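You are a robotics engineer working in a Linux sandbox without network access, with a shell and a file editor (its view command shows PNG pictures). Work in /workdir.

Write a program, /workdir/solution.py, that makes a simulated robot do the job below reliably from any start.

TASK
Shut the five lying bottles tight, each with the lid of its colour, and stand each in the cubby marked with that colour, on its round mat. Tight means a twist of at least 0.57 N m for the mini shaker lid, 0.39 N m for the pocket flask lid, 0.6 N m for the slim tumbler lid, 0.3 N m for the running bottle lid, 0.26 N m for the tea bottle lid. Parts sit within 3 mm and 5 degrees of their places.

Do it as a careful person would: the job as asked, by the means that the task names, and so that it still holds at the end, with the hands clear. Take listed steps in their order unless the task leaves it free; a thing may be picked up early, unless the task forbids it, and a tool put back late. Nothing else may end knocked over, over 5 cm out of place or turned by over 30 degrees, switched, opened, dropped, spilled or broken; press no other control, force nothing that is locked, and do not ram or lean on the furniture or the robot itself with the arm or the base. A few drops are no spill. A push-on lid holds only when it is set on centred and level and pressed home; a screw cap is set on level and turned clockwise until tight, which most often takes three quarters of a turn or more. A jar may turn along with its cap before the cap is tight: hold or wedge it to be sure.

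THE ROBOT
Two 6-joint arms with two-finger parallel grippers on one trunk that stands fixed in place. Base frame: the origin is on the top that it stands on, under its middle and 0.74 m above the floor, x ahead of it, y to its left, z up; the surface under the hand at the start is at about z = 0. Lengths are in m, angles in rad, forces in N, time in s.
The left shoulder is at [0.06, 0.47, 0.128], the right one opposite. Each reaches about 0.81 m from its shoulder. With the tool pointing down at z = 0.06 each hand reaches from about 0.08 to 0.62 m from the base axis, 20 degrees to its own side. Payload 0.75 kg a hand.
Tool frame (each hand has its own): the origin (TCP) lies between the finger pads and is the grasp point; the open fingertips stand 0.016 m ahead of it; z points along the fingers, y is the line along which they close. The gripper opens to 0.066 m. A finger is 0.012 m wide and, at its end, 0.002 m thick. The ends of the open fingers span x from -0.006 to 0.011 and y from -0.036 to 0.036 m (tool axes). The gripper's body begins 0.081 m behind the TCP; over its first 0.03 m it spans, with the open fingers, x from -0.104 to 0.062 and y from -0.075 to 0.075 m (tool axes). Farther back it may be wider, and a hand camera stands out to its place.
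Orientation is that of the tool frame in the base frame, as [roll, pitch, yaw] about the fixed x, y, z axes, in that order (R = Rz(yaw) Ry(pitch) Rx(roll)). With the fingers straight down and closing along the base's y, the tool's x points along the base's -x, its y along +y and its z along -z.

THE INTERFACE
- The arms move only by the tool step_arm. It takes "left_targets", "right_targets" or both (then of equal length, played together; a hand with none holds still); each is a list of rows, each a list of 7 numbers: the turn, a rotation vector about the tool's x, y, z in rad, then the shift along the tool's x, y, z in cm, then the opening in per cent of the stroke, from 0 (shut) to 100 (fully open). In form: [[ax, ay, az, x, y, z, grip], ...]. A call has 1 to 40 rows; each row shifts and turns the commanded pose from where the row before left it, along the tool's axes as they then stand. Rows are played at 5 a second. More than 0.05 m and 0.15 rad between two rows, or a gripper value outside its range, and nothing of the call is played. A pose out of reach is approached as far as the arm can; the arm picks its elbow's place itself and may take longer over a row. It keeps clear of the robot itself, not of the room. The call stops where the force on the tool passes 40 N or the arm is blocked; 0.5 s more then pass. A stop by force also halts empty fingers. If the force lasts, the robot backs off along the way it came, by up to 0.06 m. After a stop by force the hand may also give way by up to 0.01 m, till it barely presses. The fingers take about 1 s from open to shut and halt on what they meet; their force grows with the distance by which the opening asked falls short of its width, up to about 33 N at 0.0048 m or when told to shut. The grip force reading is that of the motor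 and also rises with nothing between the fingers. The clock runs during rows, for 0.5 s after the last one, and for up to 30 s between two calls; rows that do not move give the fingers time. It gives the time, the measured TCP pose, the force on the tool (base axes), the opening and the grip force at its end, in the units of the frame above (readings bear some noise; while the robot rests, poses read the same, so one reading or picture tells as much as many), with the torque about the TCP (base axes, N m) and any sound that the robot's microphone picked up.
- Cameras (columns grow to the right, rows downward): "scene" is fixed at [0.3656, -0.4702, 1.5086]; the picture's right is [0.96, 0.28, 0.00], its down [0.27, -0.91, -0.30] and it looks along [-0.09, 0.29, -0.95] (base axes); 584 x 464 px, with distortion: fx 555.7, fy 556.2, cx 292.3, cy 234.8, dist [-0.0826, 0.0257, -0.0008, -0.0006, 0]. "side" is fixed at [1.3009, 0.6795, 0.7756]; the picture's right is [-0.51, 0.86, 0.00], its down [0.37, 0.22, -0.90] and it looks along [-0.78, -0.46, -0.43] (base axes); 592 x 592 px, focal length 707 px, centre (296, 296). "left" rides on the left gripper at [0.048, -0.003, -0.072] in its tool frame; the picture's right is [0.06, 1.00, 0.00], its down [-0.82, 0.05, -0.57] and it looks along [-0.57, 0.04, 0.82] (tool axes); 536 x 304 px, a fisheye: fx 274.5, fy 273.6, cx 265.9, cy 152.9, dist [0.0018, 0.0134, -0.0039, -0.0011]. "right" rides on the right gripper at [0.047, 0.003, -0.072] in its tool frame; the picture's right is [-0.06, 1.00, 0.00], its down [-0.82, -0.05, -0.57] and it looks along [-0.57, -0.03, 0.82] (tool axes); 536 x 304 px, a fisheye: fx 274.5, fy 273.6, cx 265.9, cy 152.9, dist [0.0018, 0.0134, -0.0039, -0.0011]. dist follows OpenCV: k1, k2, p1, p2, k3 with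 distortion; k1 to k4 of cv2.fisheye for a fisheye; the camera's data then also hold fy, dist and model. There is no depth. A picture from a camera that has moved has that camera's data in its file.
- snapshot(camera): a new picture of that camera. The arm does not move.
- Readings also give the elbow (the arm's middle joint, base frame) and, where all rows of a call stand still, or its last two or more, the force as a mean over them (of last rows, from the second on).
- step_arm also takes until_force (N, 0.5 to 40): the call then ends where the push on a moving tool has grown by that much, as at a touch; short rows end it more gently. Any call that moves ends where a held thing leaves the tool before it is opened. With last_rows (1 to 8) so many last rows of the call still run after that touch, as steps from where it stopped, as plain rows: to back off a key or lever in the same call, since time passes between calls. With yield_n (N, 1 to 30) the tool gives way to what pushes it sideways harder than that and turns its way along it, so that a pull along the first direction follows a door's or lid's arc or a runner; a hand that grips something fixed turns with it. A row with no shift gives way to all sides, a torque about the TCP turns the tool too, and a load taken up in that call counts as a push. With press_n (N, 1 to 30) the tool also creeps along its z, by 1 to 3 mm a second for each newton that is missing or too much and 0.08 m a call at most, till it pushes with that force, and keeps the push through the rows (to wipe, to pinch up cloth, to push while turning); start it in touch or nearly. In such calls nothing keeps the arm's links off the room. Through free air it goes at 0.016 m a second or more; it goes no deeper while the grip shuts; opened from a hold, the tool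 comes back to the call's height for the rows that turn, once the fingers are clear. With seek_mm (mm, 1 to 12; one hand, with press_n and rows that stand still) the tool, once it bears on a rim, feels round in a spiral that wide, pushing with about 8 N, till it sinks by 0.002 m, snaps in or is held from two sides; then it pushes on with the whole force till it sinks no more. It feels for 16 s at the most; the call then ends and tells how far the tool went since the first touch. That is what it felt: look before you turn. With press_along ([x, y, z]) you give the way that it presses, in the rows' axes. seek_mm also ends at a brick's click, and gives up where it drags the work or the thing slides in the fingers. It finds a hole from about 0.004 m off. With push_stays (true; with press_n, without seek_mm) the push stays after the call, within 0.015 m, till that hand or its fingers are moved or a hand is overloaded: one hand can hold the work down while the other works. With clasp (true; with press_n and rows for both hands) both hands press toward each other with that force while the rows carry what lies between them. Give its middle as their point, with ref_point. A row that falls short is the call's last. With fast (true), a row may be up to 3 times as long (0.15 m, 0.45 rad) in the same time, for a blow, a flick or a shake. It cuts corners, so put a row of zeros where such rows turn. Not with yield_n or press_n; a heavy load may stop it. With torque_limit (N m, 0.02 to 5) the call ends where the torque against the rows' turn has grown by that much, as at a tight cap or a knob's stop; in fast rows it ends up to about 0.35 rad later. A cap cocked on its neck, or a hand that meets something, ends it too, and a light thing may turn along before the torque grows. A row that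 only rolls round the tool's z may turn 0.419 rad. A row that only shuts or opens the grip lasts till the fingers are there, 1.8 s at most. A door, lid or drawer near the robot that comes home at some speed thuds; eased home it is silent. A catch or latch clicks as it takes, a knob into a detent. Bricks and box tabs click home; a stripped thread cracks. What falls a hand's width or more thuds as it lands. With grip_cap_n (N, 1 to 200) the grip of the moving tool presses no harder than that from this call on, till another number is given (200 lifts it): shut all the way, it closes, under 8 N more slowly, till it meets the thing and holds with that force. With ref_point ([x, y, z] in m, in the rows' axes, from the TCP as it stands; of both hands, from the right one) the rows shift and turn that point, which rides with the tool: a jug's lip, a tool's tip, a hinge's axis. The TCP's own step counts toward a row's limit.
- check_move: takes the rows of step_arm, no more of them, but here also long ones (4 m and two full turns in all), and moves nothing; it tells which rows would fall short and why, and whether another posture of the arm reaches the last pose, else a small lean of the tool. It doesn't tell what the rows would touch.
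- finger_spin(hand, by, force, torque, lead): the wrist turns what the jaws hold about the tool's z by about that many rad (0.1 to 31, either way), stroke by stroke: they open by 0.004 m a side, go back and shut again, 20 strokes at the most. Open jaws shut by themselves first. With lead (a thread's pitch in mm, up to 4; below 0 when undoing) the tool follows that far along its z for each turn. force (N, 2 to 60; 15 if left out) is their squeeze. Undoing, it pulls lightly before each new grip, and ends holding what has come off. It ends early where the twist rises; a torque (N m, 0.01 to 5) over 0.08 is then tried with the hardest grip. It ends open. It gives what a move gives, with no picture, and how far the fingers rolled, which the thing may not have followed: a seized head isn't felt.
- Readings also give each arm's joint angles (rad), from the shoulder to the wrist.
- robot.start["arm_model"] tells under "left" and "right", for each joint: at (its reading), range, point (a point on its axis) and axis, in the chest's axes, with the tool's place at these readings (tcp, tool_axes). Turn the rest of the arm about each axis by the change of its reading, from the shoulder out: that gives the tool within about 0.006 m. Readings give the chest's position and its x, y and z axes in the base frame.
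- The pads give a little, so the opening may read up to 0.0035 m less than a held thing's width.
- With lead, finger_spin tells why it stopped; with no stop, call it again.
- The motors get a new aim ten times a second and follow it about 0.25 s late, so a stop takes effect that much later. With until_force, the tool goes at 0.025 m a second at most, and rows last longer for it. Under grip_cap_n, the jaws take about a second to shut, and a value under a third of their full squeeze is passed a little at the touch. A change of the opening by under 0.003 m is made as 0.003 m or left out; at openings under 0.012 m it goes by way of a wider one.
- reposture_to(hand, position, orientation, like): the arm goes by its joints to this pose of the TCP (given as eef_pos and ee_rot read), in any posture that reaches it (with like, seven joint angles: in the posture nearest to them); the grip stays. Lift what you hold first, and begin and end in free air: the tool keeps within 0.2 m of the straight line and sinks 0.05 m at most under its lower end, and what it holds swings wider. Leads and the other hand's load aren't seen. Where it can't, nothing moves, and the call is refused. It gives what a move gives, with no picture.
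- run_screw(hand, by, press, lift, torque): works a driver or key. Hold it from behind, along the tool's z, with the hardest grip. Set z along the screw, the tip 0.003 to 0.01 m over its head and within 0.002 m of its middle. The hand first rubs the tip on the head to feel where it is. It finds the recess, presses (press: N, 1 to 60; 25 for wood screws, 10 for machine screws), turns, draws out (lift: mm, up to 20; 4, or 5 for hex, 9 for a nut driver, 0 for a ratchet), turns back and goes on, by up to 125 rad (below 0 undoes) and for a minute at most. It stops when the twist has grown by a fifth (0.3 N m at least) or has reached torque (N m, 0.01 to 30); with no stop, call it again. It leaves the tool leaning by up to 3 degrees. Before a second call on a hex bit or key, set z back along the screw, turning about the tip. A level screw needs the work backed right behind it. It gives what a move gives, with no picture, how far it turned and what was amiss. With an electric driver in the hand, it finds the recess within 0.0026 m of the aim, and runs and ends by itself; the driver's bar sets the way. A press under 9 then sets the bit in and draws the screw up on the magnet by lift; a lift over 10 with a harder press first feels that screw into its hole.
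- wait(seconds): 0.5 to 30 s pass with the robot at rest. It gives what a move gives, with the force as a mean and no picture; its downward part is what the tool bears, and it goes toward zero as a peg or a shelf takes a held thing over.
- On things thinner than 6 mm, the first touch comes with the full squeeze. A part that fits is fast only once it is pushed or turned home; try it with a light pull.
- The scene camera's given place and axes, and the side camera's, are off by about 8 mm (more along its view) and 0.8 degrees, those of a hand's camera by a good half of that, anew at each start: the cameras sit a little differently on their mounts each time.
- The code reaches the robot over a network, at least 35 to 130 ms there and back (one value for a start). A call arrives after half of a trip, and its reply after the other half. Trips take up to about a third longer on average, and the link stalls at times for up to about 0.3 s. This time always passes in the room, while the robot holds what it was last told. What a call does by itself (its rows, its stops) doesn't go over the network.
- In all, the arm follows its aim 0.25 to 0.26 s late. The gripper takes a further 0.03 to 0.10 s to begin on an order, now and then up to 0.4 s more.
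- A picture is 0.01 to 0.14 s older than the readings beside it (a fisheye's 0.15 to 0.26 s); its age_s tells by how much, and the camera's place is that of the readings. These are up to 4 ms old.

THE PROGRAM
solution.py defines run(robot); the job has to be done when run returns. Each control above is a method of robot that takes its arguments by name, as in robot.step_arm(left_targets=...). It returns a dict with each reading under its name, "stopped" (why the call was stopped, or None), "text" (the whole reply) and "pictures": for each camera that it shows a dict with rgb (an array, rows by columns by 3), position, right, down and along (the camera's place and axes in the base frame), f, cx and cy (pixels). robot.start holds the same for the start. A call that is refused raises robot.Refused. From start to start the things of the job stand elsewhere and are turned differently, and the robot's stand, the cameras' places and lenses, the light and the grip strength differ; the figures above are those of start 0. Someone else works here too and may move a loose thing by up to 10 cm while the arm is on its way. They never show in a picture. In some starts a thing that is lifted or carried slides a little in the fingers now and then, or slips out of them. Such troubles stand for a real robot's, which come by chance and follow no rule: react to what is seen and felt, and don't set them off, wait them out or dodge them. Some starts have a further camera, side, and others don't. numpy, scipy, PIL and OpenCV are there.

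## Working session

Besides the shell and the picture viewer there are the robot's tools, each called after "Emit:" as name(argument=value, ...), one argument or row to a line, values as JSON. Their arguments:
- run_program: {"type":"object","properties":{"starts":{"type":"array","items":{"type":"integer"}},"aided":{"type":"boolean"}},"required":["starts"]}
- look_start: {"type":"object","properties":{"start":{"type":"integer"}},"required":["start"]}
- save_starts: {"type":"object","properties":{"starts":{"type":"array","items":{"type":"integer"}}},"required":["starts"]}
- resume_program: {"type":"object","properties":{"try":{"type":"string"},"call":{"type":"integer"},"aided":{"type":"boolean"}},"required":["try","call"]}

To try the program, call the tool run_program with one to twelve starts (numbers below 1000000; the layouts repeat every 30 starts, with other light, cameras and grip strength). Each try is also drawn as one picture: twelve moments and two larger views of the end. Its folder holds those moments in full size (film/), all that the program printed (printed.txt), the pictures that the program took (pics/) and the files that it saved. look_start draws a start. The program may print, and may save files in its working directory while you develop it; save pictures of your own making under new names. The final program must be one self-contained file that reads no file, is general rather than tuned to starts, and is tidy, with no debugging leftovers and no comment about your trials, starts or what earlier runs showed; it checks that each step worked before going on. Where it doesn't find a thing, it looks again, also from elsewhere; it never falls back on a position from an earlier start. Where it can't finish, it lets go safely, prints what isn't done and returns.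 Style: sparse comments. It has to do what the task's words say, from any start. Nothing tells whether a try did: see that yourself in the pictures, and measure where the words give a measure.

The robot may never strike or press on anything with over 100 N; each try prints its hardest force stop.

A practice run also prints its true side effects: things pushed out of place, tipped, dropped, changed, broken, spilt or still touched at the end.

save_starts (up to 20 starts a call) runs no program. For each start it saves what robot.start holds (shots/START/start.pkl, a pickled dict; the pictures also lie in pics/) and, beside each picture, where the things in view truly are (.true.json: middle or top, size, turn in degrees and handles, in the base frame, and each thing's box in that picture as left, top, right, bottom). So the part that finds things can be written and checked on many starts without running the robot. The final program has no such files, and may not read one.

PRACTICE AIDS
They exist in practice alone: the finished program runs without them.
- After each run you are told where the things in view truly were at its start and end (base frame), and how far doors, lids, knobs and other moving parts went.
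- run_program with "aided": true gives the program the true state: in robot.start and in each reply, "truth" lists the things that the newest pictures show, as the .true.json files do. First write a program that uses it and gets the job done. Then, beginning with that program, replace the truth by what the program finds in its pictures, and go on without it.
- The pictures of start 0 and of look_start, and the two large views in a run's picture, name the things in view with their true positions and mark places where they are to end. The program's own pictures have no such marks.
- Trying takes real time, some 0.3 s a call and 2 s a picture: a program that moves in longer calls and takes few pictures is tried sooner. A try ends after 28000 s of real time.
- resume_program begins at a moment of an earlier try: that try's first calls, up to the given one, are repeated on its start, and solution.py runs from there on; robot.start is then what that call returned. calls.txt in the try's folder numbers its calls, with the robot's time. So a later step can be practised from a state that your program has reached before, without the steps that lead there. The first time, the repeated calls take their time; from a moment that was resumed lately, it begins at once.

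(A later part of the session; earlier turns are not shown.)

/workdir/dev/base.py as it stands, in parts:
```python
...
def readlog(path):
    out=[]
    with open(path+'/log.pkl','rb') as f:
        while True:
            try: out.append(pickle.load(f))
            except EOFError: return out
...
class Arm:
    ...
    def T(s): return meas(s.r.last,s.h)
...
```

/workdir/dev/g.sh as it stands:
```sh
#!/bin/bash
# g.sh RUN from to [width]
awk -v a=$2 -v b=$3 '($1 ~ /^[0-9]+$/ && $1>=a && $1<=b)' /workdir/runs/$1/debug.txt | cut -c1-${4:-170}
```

```bash
cd /workdir/dev; export OMP_NUM_THREADS=1; cat > inch.py <<'EOF'
from base import *
import sys
run,nm,a,b=sys.argv[1],sys.argv[2],int(sys.argv[3]),int(sys.argv[4])
for n,k,kw,res in readlog('/workdir/runs/'+run):
    if a<=n<=b and k=='step_arm':
        h='left' if 'left_targets' in kw else 'right'; o='right' if h=='left' else 'left'; T={t['name']:t for t in res.get('truth',[])}; B,D=T.get(nm),T.get(nm+' lid')
        print(n,h[0],'tq %.2f'%res[h+'_ft_torque'][2],'J6 %.3f'%res[h+'_joint angles'][6],'yaw %.1f'%np.degrees(res[h+'_ee_rot'][2]),'F',np.round(res[h+'_contact_force']).astype(int),'g',res[h+'_gripper_force'],'| H tq %.2f'%res[o+'_ft_torque'][2],(np.array(res[o+'_eef_pos'])*1000).round().astype(int),'|',B and (B['yaw'],B['tilt'],[round(1000*c) for c in B['centre']]),D and (D['yaw'],round(1000*D['foot_top_z'][0])),'STOP'*bool(res['stopped']))
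EOF
./g.sh 018_start2 173 215 | grep -E "STOP|inch" | cut -c1-40;  python3 inch.py 018_start2 'slim tumbler' 189 209
```

```text
208 inch [ 0.   -0.21  0.44  0.49  0.57 
189 l tq 0.05 J6 2.576 yaw -91.2 F [ 10 -17   3] g 0.2 | H tq -0.01 [349  11  86] | (-151.0, 0, [347, 12, 68]) (-7.0, 121) 
190 l tq 0.13 J6 2.571 yaw -91.6 F [ 4 -7  4] g 0.0 | H tq -0.05 [349  11  86] | (-151.0, 0, [347, 12, 68]) (-7.0, 121) 
191 l tq 0.09 J6 2.571 yaw -91.8 F [  5 -10   7] g 28.9 | H tq -0.03 [349  10  86] | (-151.0, 1, [347, 12, 68]) (-7.0, 121) 
192 l tq -0.57 J6 -0.234 yaw 107.3 F [-8 16 -6] g 28.5 | H tq 0.28 [346  12  87] | (-150.0, 2, [344, 13, 68]) (-168.0, 119) STOP
193 l tq -0.05 J6 -0.234 yaw 107.3 F [ 2 -2  3] g 28.6 | H tq 0.08 [346  12  86] | (-150.0, 2, [344, 13, 68]) (-168.0, 119) 
194 l tq 0.60 J6 -0.243 yaw 106.8 F [-3  4 -3] g 28.7 | H tq -0.30 [347  12  87] | (-151.0, 2, [345, 13, 68]) (-168.0, 119) 
195 l tq 0.65 J6 -0.264 yaw 105.6 F [-2  0  0] g 28.4 | H tq -0.33 [347  12  87] | (-151.0, 2, [345, 13, 68]) (-169.0, 119) 
196 l tq 0.73 J6 -0.284 yaw 104.5 F [-2  1  0] g 28.4 | H tq -0.38 [347  12  87] | (-151.0, 2, [345, 13, 68]) (-170.0, 119) 
197 l tq 0.61 J6 -0.319 yaw 102.5 F [-1  0 -1] g 28.6 | H tq -0.36 [348  12  87] | (-152.0, 2, [345, 13, 68]) (-172.0, 119) 
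198 l tq 0.82 J6 -0.340 yaw 101.2 F [  9 -16   7] g 28.8 | H tq -0.58 [348  12  87] | (-152.0, 2, [346, 13, 68]) (-174.0, 119) 
199 l tq 0.87 J6 -0.367 yaw 99.8 F [  8 -16   7] g 28.5 | H tq -0.61 [348  12  86] | (-152.0, 2, [346, 13, 68]) (-175.0, 119) 
200 l tq 0.74 J6 -0.400 yaw 97.9 F [ 3 -6  2] g 28.2 | H tq -0.55 [348  12  86] | (-153.0, 2, [347, 12, 68]) (-177.0, 119) 
201 l tq 0.91 J6 -0.422 yaw 96.6 F [-9 12 -6] g 29.1 | H tq -0.62 [348  13  87] | (-154.0, 1, [346, 13, 69]) (-178.0, 119) 
202 l tq 0.48 J6 -0.464 yaw 94.2 F [ 4 -8  3] g 28.5 | H tq -0.33 [347  13  87] | (-157.0, 1, [346, 12, 68]) (179.0, 119) 
203 l tq 0.57 J6 -0.496 yaw 92.4 F [-4  6 -3] g 28.6 | H tq -0.52 [346  14  87] | (-158.0, 1, [345, 12, 69]) (177.0, 120) 
204 l tq 0.52 J6 -0.529 yaw 90.5 F [-10  15  -7] g 28.7 | H tq -0.43 [345  15  87] | (-160.0, 1, [345, 12, 69]) (176.0, 120) 
205 l tq 0.51 J6 -0.565 yaw 88.4 F [-6  8 -6] g 28.5 | H tq -0.28 [345  14  87] | (-162.0, 1, [345, 11, 69]) (173.0, 120) 
206 l tq 0.52 J6 -0.595 yaw 86.7 F [-9 13 -8] g 28.0 | H tq -0.40 [344  15  87] | (-164.0, 1, [345, 10, 69]) (172.0, 120) 
207 l tq 0.65 J6 -0.620 yaw 85.3 F [  5 -11   3] g 28.9 | H tq -0.56 [346  14  87] | (-165.0, 1, [346, 10, 69]) (170.0, 120) 
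208 l tq 0.98 J6 -0.637 yaw 84.4 F [  7 -15   5] g 28.0 | H tq -0.64 [346  14  87] | (-166.0, 1, [347, 10, 69]) (170.0, 120) 
209 l tq 0.12 J6 -0.665 yaw 82.7 F [  5 -11   4] g 0.1 | H tq -0.19 [345  14  86] | (-165.0, 1, [346, 9, 68]) (170.0, 119) 
```

```bash
cd /workdir; wc -l src/*.py dev/*.py; cat src/10_geometry.py
```

```text
   170 src/10_geometry.py
   352 src/20_vision.py
   190 src/30_world.py
   242 src/40_motion.py
   248 src/50_scene.py
   168 src/55_plans.py
   370 src/60_task.py
    40 dev/aid.py
    98 dev/ba.py
    78 dev/base.py
     4 dev/build.py
    20 dev/cam0.py
    25 dev/carve.py
  1740 dev/core.py
   811 dev/core_old.py
    15 dev/d1.py
    26 dev/d2.py
    19 dev/d3.py
    16 dev/est.py
    15 dev/est2.py
    43 dev/events.py
    35 dev/ex1.py
    58 dev/ex2.py
     6 dev/fa.py
    32 dev/ff.py
    53 dev/fing.py
    17 dev/fric.py
     7 dev/inch.py
    14 dev/jl.py
    24 dev/ke.py
    13 dev/mont.py
    16 dev/mz.py
    14 dev/ov.py
    19 dev/p1.py
     8 dev/rd.py
    64 dev/rep.py
    14 dev/show.py
    67 dev/shp.py
    46 dev/sim.py
    21 dev/slip.py
    16 dev/so.py
    22 dev/t1.py
    21 dev/t10.py
    37 dev/t2.py
    11 dev/t3.py
    20 dev/t4.py
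    13 dev/t5.py
    19 dev/t6.py
    21 dev/t7.py
    16 dev/t8.py
    15 dev/t9.py
    12 dev/tr.py
   156 dev/vis.py
     5 dev/worst.py
    60 dev/wrap.py
    15 dev/zoom.py
  5677 total
"""Screws the matching lid onto each of five lying bottles and stands it in the cubby of its colour."""
import itertools

import cv2
import numpy as np
from scipy.ndimage import maximum_filter1d
from scipy.spatial.distance import cdist
from scipy.spatial.transform import Rotation

DEG = np.pi / 180
SIDE = {'left': 1, 'right': -1}
OTHER = {'left': 'right', 'right': 'left'}
X, Y, Z = np.eye(3)


# ---------------------------------------------------------------- geometry

def unit(v):
    return v / np.maximum(np.linalg.norm(v, axis=-1, keepdims=True), 1e-12)


def rotation(vector):
    return Rotation.from_rotvec(vector).as_matrix()


def rotvec(R):
    return Rotation.from_matrix(R).as_rotvec()


def pose(R, p):
    T = np.eye(4)
    T[:3, :3], T[:3, 3] = R, p
    return T


def shift(p):
    return pose(np.eye(3), p)


def turn(axis, angle):
    """Turn about axis 0, 1 or 2; an array of angles gives a stack of poses."""
    i, j = (axis + 1) % 3, (axis + 2) % 3
    T = np.tile(np.eye(4), np.shape(angle) + (1, 1))
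    T[..., i, i] = T[..., j, j] = np.cos(angle)
    T[..., j, i] = np.sin(angle)
    T[..., i, j] = -np.sin(angle)
    return T


def grid(*axes):
    return np.stack(np.meshgrid(*axes, indexing='ij'), -1).reshape(-1, len(axes)).T


def placed(x, y, z, yaw=0.0):
    """Level poses; arrays give a stack of them."""
    x, y, z, yaw = np.broadcast_arrays(x, y, z, yaw)
    T = turn(2, yaw)
    T[..., :3, 3] = np.stack([x, y, z], -1)
    return T


def inverse(T):
    return pose(T[:3, :3].T, -T[:3, :3].T @ T[:3, 3])


def apply(T, points):
    moved = np.asarray(points) @ np.swapaxes(T[..., :3, :3], -1, -2)
    return moved + (T[..., None, :3, 3] if np.ndim(points) > 1 else T[..., :3, 3])


def between(A, B, share):
    R = A[:3, :3] @ rotation(share * rotvec(A[:3, :3].T @ B[:3, :3]))
    return pose(R, A[:3, 3] + share * (B[:3, 3] - A[:3, 3]))


def apart(A, B):
    return np.linalg.norm(B[:3, 3] - A[:3, 3]), np.linalg.norm(rotvec(A[:3, :3].T @ B[:3, :3]))


def bearing(v):
    return np.arctan2(v[1], v[0])


def level(heading):
    return turn(2, heading)[..., :3, 0]


def twirled(T, toward):
    """T turned about its own z till its x points as nearly toward as it can."""
    local = toward @ T[:3, :3]
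    return T @ turn(2, np.arctan2(local[..., 1], local[..., 0]))


def angle_between(a, b):
    return np.arccos(np.clip(unit(a) @ unit(b), -1, 1))


def aim(p, yaw, pitch, roll=0.0):
    """Tool pose at p that heads toward yaw and dips by pitch; at roll 0 its camera is underneath."""
    return shift(p) @ turn(2, yaw) @ turn(1, np.pi / 2 + pitch) @ turn(2, roll)


# ---------------------------------------------------------------- kinematics

UPPER_ARM = np.array([0.05955, 0, 0.3])
FOREARM, HAND, OPEN = 0.3, 0.1997, 0.066
JOINT_AXIS = (2, 1, 1, 2, 1, 2)
LOW = np.array([-3.054, -1.815, 0.035, -3.054, 0.25, -3.054])  # the wrist keeps to one side of straight
HIGH = np.array([3.054, 1.221, 3.106, 3.054, 2.199, 3.054])
LINKS = [shift(p) for p in ([0, 0, 0], [0, 0, 0], UPPER_ARM, [0, 0, 0], [0, 0, FOREARM], [0, 0, HAND])]


def shoulder(side):
    return np.array([0.06, 0.47 * SIDE[side], 0.128])


def joint_signs(side):
    return np.where(np.equal(JOINT_AXIS, 2), -SIDE[side], 1)


def link_frames(side, q):
    """Frames of the six links, the tool last, for one posture or a stack of them."""
    q = np.asarray(q) * joint_signs(side)
    T, frames = shift(shoulder(side)), []
    for j in range(6):
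        T = T @ LINKS[j] @ turn(JOINT_AXIS[j], q[..., j])
        frames.append(T)
    return np.stack(frames, -3)


def forward(side, q):
    return link_frames(side, q)[..., 5, :, :]


def joint_screws(side, q):
    """One column a joint: the turn that it gives and the speed of the point at the base origin."""
    F = link_frames(side, q)
    axes = F[range(6), :3, JOINT_AXIS] * joint_signs(side)[:, None]
    return np.c_[axes, np.cross(F[:, :3, 3], axes)].T


def solve_joints(side, T):
    """Elbow-up joint angles for a tool pose or a stack of them; NaN where it is out of reach."""
    wrist = T[..., :3, 3] - HAND * T[..., :3, 2] - shoulder(side)
    heading = np.arctan2(wrist[..., 1], wrist[..., 0])
    span, upper = np.linalg.norm(wrist, axis=-1), np.linalg.norm(UPPER_ARM)
    crank = np.arctan2(UPPER_ARM[0], UPPER_ARM[2])
    with np.errstate(invalid='ignore'):
        lift = (np.arccos(wrist[..., 2] / span) - crank
                - np.arccos((upper ** 2 + span ** 2 - FOREARM ** 2) / (2 * upper * span)))
        bend = crank + np.arccos((span ** 2 - upper ** 2 - FOREARM ** 2) / (2 * upper * FOREARM))
    M = np.swapaxes(turn(2, heading) @ turn(1, lift + bend), -1, -2) @ T
    q = [heading, lift, bend, np.arctan2(M[..., 1, 2], M[..., 0, 2]),
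         np.arccos(np.clip(M[..., 2, 2], -1, 1)), np.arctan2(M[..., 2, 1], -M[..., 2, 0])]
    return np.stack(q, -1) * joint_signs(side)


def read_pose(reading, side):
    return pose(Rotation.from_euler('xyz', reading[side + '_ee_rot']).as_matrix(), reading[side + '_eef_pos'])


def read_joints(reading, side):
    """Joint angles, sharpened by the tool pose, which is read more finely."""
    q = np.delete(np.array(reading[side + '_joint angles'], float), 2)
    T, F, S = read_pose(reading, side), forward(side, q), joint_screws(side, q)
    J = np.r_[S[:3] / 7e-4, (S[3:] + np.cross(S[:3].T, F[:3, 3]).T) / 1e-4, np.eye(6) / 1e-3]
    miss = np.r_[rotvec(T[:3, :3] @ F[:3, :3].T) / 7e-4, (T[:3, 3] - F[:3, 3]) / 1e-4, np.zeros(6)]
    return q + np.linalg.lstsq(J, miss, rcond=None)[0]
```

```bash
cd /workdir; cat src/20_vision.py
```

```text
# ---------------------------------------------------------------- pictures

# hue and its half range in degrees, least and most chroma, least and most brightness against the table
TINTS = {
    'blue': (241, 25, 0.28, 9, 0.08, 1.1),
    'green': (170, 19, 0.2, 9, 0.06, 9),
    'orange': (52, 16, 0.58, 9, 0.12, 9),
    'pink': (-2, 24, 0.16, 9, 0.08, 9),
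    'cream': (78, 24, 0.075, 0.27, 0.36, 9),
    'wood': (61, 22, 0.2, 0.62, 0.05, 0.85),
}


def band(x, low, high, soft):
    return np.clip(np.minimum(x - low, high - x) / soft + 0.5, 0, 1)


def colourfulness(rgb):
    """Hue and chroma as one complex number."""
    log = np.log(np.maximum(rgb, 0) + 0.03)
    return log[..., 0] - log[..., 1] + 1j * ((log[..., 0] + log[..., 1]) / 2 - log[..., 2])


def likeness(rgb, tint, faded=False):
    """How much white-balanced colours look like a tint, from 0 to 1; sheen fades a colour."""
    colour = colourfulness(rgb)
    chroma, bright = np.abs(colour), rgb.max(-1)
    if tint == 'black':
        return band(bright, -1, 0.36, 0.1) * band(chroma * (bright + 0.03), -1, 0.042, 0.02)
    if tint == 'grey':
        return band(bright, 0.5, 9, 0.1) * band(chroma, -1, 0.06, 0.03)
    hue, spread, c0, c1, v0, v1 = TINTS[tint]
    off = (np.angle(colour) / DEG - hue + 180) % 360 - 180
    c0 = max(c0 / 2, 0.075) if faded else c0
    return band(off, -spread, spread, 10) * band(chroma, c0, c1, c0 / 2) * band(bright, v0, v1, v0 / 2)


class View:
    """A picture with its lens; points are given in the camera's frame."""

    def __init__(self, picture, white=None):
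        self.rgb, self.f = picture['rgb'], picture['f']
        self.K = np.array([[self.f, 0, picture['cx']], [0, picture.get('fy', self.f), picture['cy']], [0, 0, 1]])
        self.dist = np.array(picture.get('dist', np.zeros(5)), float)
        self.fisheye = picture.get('model') == 'fisheye'
        u, _, v = np.linalg.svd(np.array([picture['right'], picture['down'], picture['along']]).T)
        self.stated = pose(u @ v, picture['position'])
        self.white = self.table_grey() if white is None else white
        self.image = (self.rgb / self.white).astype(np.float32)

    def table_grey(self):
        spots = np.mgrid[0.28:0.46:0.01, -0.5:0.5:0.01, 0:1].reshape(3, -1).T
        px = self.project(apply(inverse(self.stated), spots))
        px = px[self.inside(px)].round().astype(int)
        colours = self.rgb[px[:, 1], px[:, 0]].astype(float)
        least = colours.min(1)
        return np.median(colours[least > 0.6 * np.percentile(least, 80)], 0)

    def inside(self, px):
        return ((px >= 1) & (px <= np.array(self.rgb.shape[1::-1]) - 2)).all(-1)

    def project(self, points):
        k, xy, z = self.dist, points[..., :2], points[..., 2:]
        if self.fisheye:
            theta = np.arctan2(np.linalg.norm(xy, axis=-1, keepdims=True), z)
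            xy = unit(xy) * np.where(theta < 1.5, theta * np.polyval([*k[3::-1], 1], theta ** 2), 9)
        else:
            xy = np.clip(xy / np.maximum(z, 1e-3), -2, 2)
            r2 = (xy ** 2).sum(-1, keepdims=True)
            xy = xy * (np.polyval([k[4], k[1], k[0], 1], r2) + 2 * (xy @ k[[3, 2]])[..., None]) + r2 * k[[3, 2]]
        return xy * np.diag(self.K)[:2] + self.K[:2, 2]

    def rays(self, px):
        lens = cv2.fisheye if self.fisheye else cv2
        xy = lens.undistortPoints(np.asarray(px, float).reshape(-1, 1, 2), self.K, self.dist)[:, 0]
        return unit(np.c_[xy, np.ones(len(xy))])

    def across(self, points, normals, offsets):
        """Colours at pixel offsets along the normals of points, and whether they lie in the picture."""
        px = self.project(unit(points)[:, None] + np.asarray(offsets)[:, None] / self.f * normals[:, None])
        px = px.astype(np.float32)
        return cv2.remap(self.image, px[..., 0], px[..., 1], cv2.INTER_LINEAR), self.inside(px)

    def edges(self, points, normals, tint, reach, rim=0.0):
        """How many pixels the border of a tint lies outside each point, and how sure that is.
        Seen at a glancing angle, a rim that many pixels wide may mirror the room and show no tint."""
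        offsets = np.arange(-reach - 3 - rim, reach + 3.1, 0.5)
        colours, seen = self.across(points, normals, offsets)
        count = len(offsets) - 12

        def mean(first, last):
            return sum(colours[:, k:k + count] for k in range(first, last)) / (last - first)

        inner, outer = mean(0, 4), mean(9, 13)
        sure = tinted = likeness(inner, tint, tint != 'wood')
        if tint != 'black':
            sure = sure * band(np.abs(colourfulness(outer) / (colourfulness(inner) + 1e-6) - 1), 0.35, np.inf, 0.2)
        if rim > 1:
            behind = maximum_filter1d(tinted, 2 * int(rim) + 1, origin=int(rim), mode='nearest')
            sure = np.maximum(sure, behind * band(np.abs(np.log((inner + 0.03) / (outer + 0.03))).max(-1), 0.2, 9, 0.1))
        sure = sure * (1 - likeness(outer, tint)) * (seen[:, :count] & seen[:, 12:] & (offsets[6:-6] >= -reach))
        step = inner - outer
        # against the table, shadows blur the step in brightness, so lean on the step in colour
        shade = {'black': 0, 'cream': 0.85}.get(tint, 0.5) * (outer.mean(-1, keepdims=True) > 0.45)
        contrast = step - shade * step.mean(-1, keepdims=True)
        full = np.maximum((step * contrast).sum(-1), 1e-4)
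        sharp = ((mean(4, 6) - mean(7, 9)) * contrast).sum(-1) / full
        score = sure * sharp.clip(0, 1) * np.linalg.norm(contrast, axis=-1) ** 0.5
        i = np.arange(len(points))
        j = np.argmax(score * np.exp(-0.7 * (offsets[6:-6] / reach) ** 2), 1)
        near = colours[i[:, None], j[:, None] + np.arange(3, 10)] - outer[i, j, None]
        covered = ((near * contrast[i, j, None]).sum(-1) / full[i, j, None]).clip(-0.15, 1.15)
        sure = sure[i, j] * (sharp[i, j] > 0.3)
        if tint != 'black':
            sure = sure * (1 - likeness(outer[i, j], 'black'))
        return offsets[j + 6] + (covered.sum(1) - 3.5) / 2, sure


# ---------------------------------------------------------------- shapes
# outline(eye, f) lists (tint, points, outward normals) of the colour borders seen from eye

def outward(points, tangents, away, eye):
    normals = unit(np.cross(tangents, points - eye))
    return normals * np.sign((normals * away).sum(1))[:, None]


class Solid:
    """A body of revolution about z. Profile rows: radius, height, 1 if coloured up to the next row."""

    def __init__(self, tint, profile):
        self.tint, self.profile = tint, np.array(profile, float)
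        self.radius, self.height = self.profile[:, :2].max(0)
        self.middle = Z * self.height / 2
        wide = self.profile[:-1, 2] * np.diff(self.profile[:, 1]) > 0.011
        self.painted = np.array([self.profile[:-1][wide, 1].min(), self.profile[1:][wide, 1].max()])

    def end_for_end(self, T):
        """The pose that has the coloured part in the same place, but the other way round."""
        return T @ shift(Z * (self.painted.sum() + 0.003)) @ turn(1, np.pi)

    def hit(self, eye, rays):
        """For each ray: whether it first meets a coloured face, and how far off it meets any."""
        depth, coloured = np.full(len(rays), np.inf), np.zeros(len(rays))
        for (r0, h0, colour), (r1, h1, _) in zip(self.profile, self.profile[1:]):
            with np.errstate(all='ignore'):
                if h0 == h1:
                    t = (h0 - eye[2]) / rays[:, 2]
                    r = np.linalg.norm(eye[:2] + t[:, None] * rays[:, :2], axis=1)
                    meets = [(t, (r - r0) * (r - r1) <= 0)]
                else:
                    k = (r1 - r0) / (h1 - h0)
                    r = r0 + k * (eye[2] - h0)
                    a = (rays ** 2) @ [1, 1, -k * k]
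                    b = rays @ [eye[0], eye[1], -r * k]
                    root = np.sqrt(b * b - a * (eye[:2] @ eye[:2] - r * r))
                    meets = [(t, np.abs(eye[2] + t * rays[:, 2] - (h0 + h1) / 2) <= abs(h1 - h0) / 2)
                             for t in ((-b - root) / a, (-b + root) / a)]
                for t, on_face in meets:
                    first = on_face & (t > 0) & (t < depth)
                    depth[first], coloured[first] = t[first], colour
        return coloured, depth

    def depth(self, eye, rays):
        near = np.linalg.norm(np.cross(self.middle - eye, rays), axis=1) < np.hypot(self.radius, self.height / 2)
        depth = np.full(len(rays), np.inf)
        if near.any():
            depth[near] = self.hit(eye, rays[near])[1]
        return depth

    def blends(self, eye, rays, tint):
        """Which rays meet something of this tint, against which no border of that tint would show."""
        return np.isfinite(self.depth(eye, rays)) if tint == self.tint else False

    def girth(self, height):
        return 2 * np.interp(height, self.profile[1:-1, 1], self.profile[1:-1, 0])

    def filling(self):
        """Points well inside the coloured part."""
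        low, high = self.painted + [0.004, -0.004]
        h, a = grid(np.linspace(low, high, 2 + int((high - low) / 0.02)), np.arange(8) * np.pi / 4)
        r = 0.375 * self.girth(h)
        return np.c_[r * np.cos(a), r * np.sin(a), h]

    def outline(self, eye, f):
        step = 5 * np.linalg.norm(eye - self.middle) / f
        points, tangents = [], []
        for (r0, h0, colour), (r1, h1, _) in zip(self.profile, self.profile[1:]):
            if r0 > 0:
                a = np.linspace(0, 2 * np.pi, int(np.clip(2 * np.pi * r0 / step, 24, 90)), endpoint=False) + 0.01
                points.append(np.c_[r0 * np.cos(a), r0 * np.sin(a), h0 + 0 * a])
                tangents.append(np.c_[-np.sin(a), np.cos(a), 0 * a])
            if h0 == h1 or not colour:
                continue
            graze = (r0 + (r1 - r0) / (h1 - h0) * (eye[2] - h0)) / max(np.hypot(*eye[:2]), 1e-9)
            if abs(graze) < 1:
                count = int(np.clip(abs(h1 - h0) / step, 1, 40))
                for a in np.arctan2(eye[1], eye[0]) + np.array([1, -1]) * np.arccos(graze):
                    radial = np.array([np.cos(a), np.sin(a), 0])
                    run = (r1 - r0) * radial + (h1 - h0) * Z
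                    points.append(r0 * radial + h0 * Z + (np.arange(count)[:, None] + 0.5) / count * run)
                    tangents.append(np.tile(run, (count, 1)))
        points = np.vstack(points)
        rays = unit(points - eye)
        normals = unit(np.cross(np.vstack(tangents), rays))
        probes = np.vstack([rays + px / f * normals for px in (-2.5, -0.01, 0.01, 2.5)])
        a, b, c, d = self.hit(eye, probes)[0].reshape(4, -1)
        border = (a == b) & (b != c) & (c == d)
        return [(self.tint, points[border], (normals * (b - c)[:, None])[border])]

    def distance(self, points):
        d = np.stack([np.hypot(points[..., 0], points[..., 1]) - self.radius,
                      np.abs(points[..., 2] - self.height / 2) - self.height / 2], -1)
        return np.linalg.norm(d.clip(0), axis=-1) + d.max(-1).clip(max=0)

    def spheres(self):
        r = min(self.radius, self.height / 2)
        core = [(0, 0, h, r) for h in np.linspace(r, self.height - r, int(self.height / r))]
        rims = [((self.radius - 0.005) * np.cos(a), (self.radius - 0.005) * np.sin(a), h, 0.005)
                for a in np.arange(8) * np.pi / 4 for h in (0.005, self.height - 0.005)]
        return np.array(core + rims)


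class Fingers:
    """The straight edges of the two fingers in the tool's frame."""
    CORNERS = np.array([[8.7, 0.2, 17.3], [-1.1, -0.2, 16.3], [-25.7, 6.7, -50], [18.7, 24.6, -35]]) / 1000
    middle = np.zeros(3)

    def __init__(self, width):
        self.width = width

    def outline(self, eye, f):
        found = []
        for mirror in (1, -1):
            P = (self.CORNERS + Y * self.width / 2) * [1, mirror, 1]
            for i, j, count in ((0, 1, 8), (1, 2, 20), (0, 3, 20)):
                points = np.linspace(P[i], P[j], count + 5)[2:-3]
                found.append((points, outward(points, P[j] - P[i], points - P.mean(0), eye)))
        return [('black', *map(np.vstack, zip(*found)))]


class Balls:
    """Spheres round an arm, as something that hides things."""
    T, tint = np.eye(4), 'black'

    def __init__(self, centres, radii):
        self.centres, self.radii, self.shape = centres, radii, self

    def depth(self, eye, rays):
        along = rays @ (self.centres - eye).T
        beyond = ((self.centres - eye) ** 2).sum(1) - self.radii ** 2
        with np.errstate(invalid='ignore'):
            t = along - np.sqrt(along ** 2 - beyond)
        return np.where(t > 0.02, t, np.inf).min(1)

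    def blends(self, eye, rays, tint):
        return False


class Rack:
    """The row of cubbies; its origin is on the table under the middle mat, x out of the openings."""
    PITCH, MAT, FLOOR, TOP, BOARD = 0.12785, 0.038, 0.012, 0.234, 0.012
    BACK, FRONT, LIP, HALF = -0.0565, 0.0355, 0.048, 0.3255
    TAG_HALF, TAG_DEPTH = 0.035, 0.0327
    middle, tint = np.zeros(3), 'wood'

    def __init__(self, order):
        self.order = order
        walls = [((self.BACK, y - self.BOARD / 2, 0), (self.FRONT, y + self.BOARD / 2, self.TOP))
                 for y in (np.arange(6) - 2.5) * self.PITCH]
        self.boxes = np.array(walls + [
            ((self.BACK, -self.HALF, 0), (self.LIP, self.HALF, self.FLOOR)),
            ((self.BACK, -self.HALF, self.TOP - self.BOARD), (self.FRONT, self.HALF, self.TOP)),
            ((self.BACK, -self.HALF, 0), (self.BACK + self.BOARD, self.HALF, self.TOP))])

    def mat(self, tint):
        return np.array([0, (self.order.index(tint) - 2) * self.PITCH, self.FLOOR])

    def depth(self, eye, rays):
        with np.errstate(all='ignore'):
            t = (self.boxes - eye) / rays[:, None, None]
        enter, leave = t.min(2).max(-1), t.max(2).min(-1)
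        return np.where((enter < leave) & (enter > 0), enter, np.inf).min(1)

    def blends(self, eye, rays, tint):
        if tint not in self.order:
            return False
        mat = self.mat(tint)
        floor = eye + rays * (mat[2] - eye[2]) / np.minimum(rays[:, 2:], -1e-6)
        return np.linalg.norm(floor - mat, axis=1) < self.MAT + 0.004

    def outline(self, eye, f):
        found = []
        a = np.arange(40) * np.pi / 20
        ring = np.c_[np.cos(a), np.sin(a), 0 * a]
        k = np.linspace(-0.8, 0.8, 6)
        tag = np.r_[np.c_[0 * k - 1, k, 0 * k], np.c_[k, 0 * k + 1, 0 * k], np.c_[k, 0 * k - 1, 0 * k]]
        for tint in self.order:
            points = self.mat(tint) + self.MAT * ring
            free = np.all([self.depth(eye, unit(p - eye)) > np.linalg.norm(p - eye, axis=1) - 0.003
                           for p in (points, points + 0.005 * ring)], 0)
            found.append((tint, points[free], outward(points, np.cross(Z, ring), ring, eye)[free]))
            if eye[2] > self.TOP + 0.05:
                centre = [self.FRONT - self.TAG_DEPTH / 2, self.mat(tint)[1], self.TOP]
                points, away = centre + tag * [self.TAG_DEPTH / 2, self.TAG_HALF, 0], np.trunc(tag)
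                found.append((tint, points, outward(points, np.cross(Z, away), away, eye)))
        lines = [((x, -self.HALF, z), (x, self.HALF, z), 40) for x, z in (
            (self.LIP, 0), (self.LIP, self.FLOOR), (self.BACK, 0), (self.BACK, self.TOP), (self.FRONT, self.TOP))]
        for y in (-self.HALF, self.HALF):
            lines += [((self.BACK, y, z), (self.FRONT, y, z), 8) for z in (0, self.TOP)]
            lines += [((x, y, 0), (x, y, self.TOP), 8) for x in (self.BACK, self.FRONT)]
        points = np.vstack([np.linspace(p, q, n + 2)[1:-1] for p, q, n in lines])
        rays = unit(points - eye)
        normals = unit(np.cross(np.vstack([np.tile(np.subtract(q, p), (n, 1)) for p, q, n in lines]), rays))
        b, c = (np.isfinite(self.depth(eye, rays + px / f * normals)) for px in (-0.4, 0.4))
        return found + [('wood', points[b != c], (normals * (1.0 * b - c)[:, None])[b != c])]

    def distance(self, points):
        d = np.abs(points[..., None, :] - self.boxes.mean(1)) - np.ptp(self.boxes, axis=1) / 2
        return (np.linalg.norm(d.clip(0), axis=-1) + d.max(-1).clip(max=0)).min(-1)


class Model:
    """Sizes of one bottle and its lid, given in mm, and the twist that shuts it."""
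    NECK, FOOT, BEVEL = 0.0206, 0.0078, 0.001
    lead, travel = 0.004 / (2 * np.pi), 0.006  # how far the lid sinks in a radian, and in all

    def __init__(self, name, tint, twist, steel, bottle, lid):
        self.name, self.tint, self.twist, self.steel = name, tint, twist, steel
        r, neck, length, slope = np.array(bottle) / 1000
        lid_r, self.skirt, boss_r, boss_h, cover = np.array(lid) / 1000
        self.neck, self.seat = neck, length - cover
        bare = 0 if steel else 1
        foot = [(0, 0, 0), (r, 0, 0), (r, self.FOOT, 1)] if steel else [(0, 0, 1), (r, 0, 1)]
        body = foot + [(r, length - self.NECK - slope, 1), (neck, length - self.NECK, bare)]
        boss = [(boss_r, self.skirt, bare), (boss_r, self.skirt + boss_h, bare)] if boss_r else []
        lid = [(lid_r, 0, 1), (lid_r, self.skirt - self.BEVEL, 1), (lid_r - self.BEVEL, self.skirt, 1),
               *boss, (0, self.skirt + boss_h, 1)]
        self.bottle = Solid(tint, body + [(neck, length, bare), (0, length, bare)])
        self.lid = Solid(tint, [(0, 0, 1)] + lid)
        self.shut = Solid(tint, body + [(neck, self.seat, 1)] + [(a, h + self.seat, c) for a, h, c in lid])


# bottle: radius, neck radius, length, shoulder height
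# lid: radius, height, radius and height of the boss on its top, depth of the neck in it when shut
MODELS = {m.tint: m for m in (
    Model('mini shaker', 'pink', 0.57, False, (27.5, 23.2, 145, 2), (28.2, 23.3, 0, 0, 16)),
    Model('pocket flask', 'blue', 0.39, True, (23.65, 19.3, 158.3, 3.3), (23.6, 31.6, 12.45, 0.9, 16)),
    Model('slim tumbler', 'cream', 0.6, True, (27.2, 23.3, 135.5, 3.4), (27.4, 25.5, 0, 0, 16)),
    Model('running bottle', 'green', 0.3, False, (26.5, 16.1, 158, 13.7), (21.6, 25.7, 7.5, 9, 16)),
    Model('tea bottle', 'orange', 0.26, True, (25.6, 20.75, 150.1, 3.5), (25.05, 27.8, 14, 0.7, 16)))}
```

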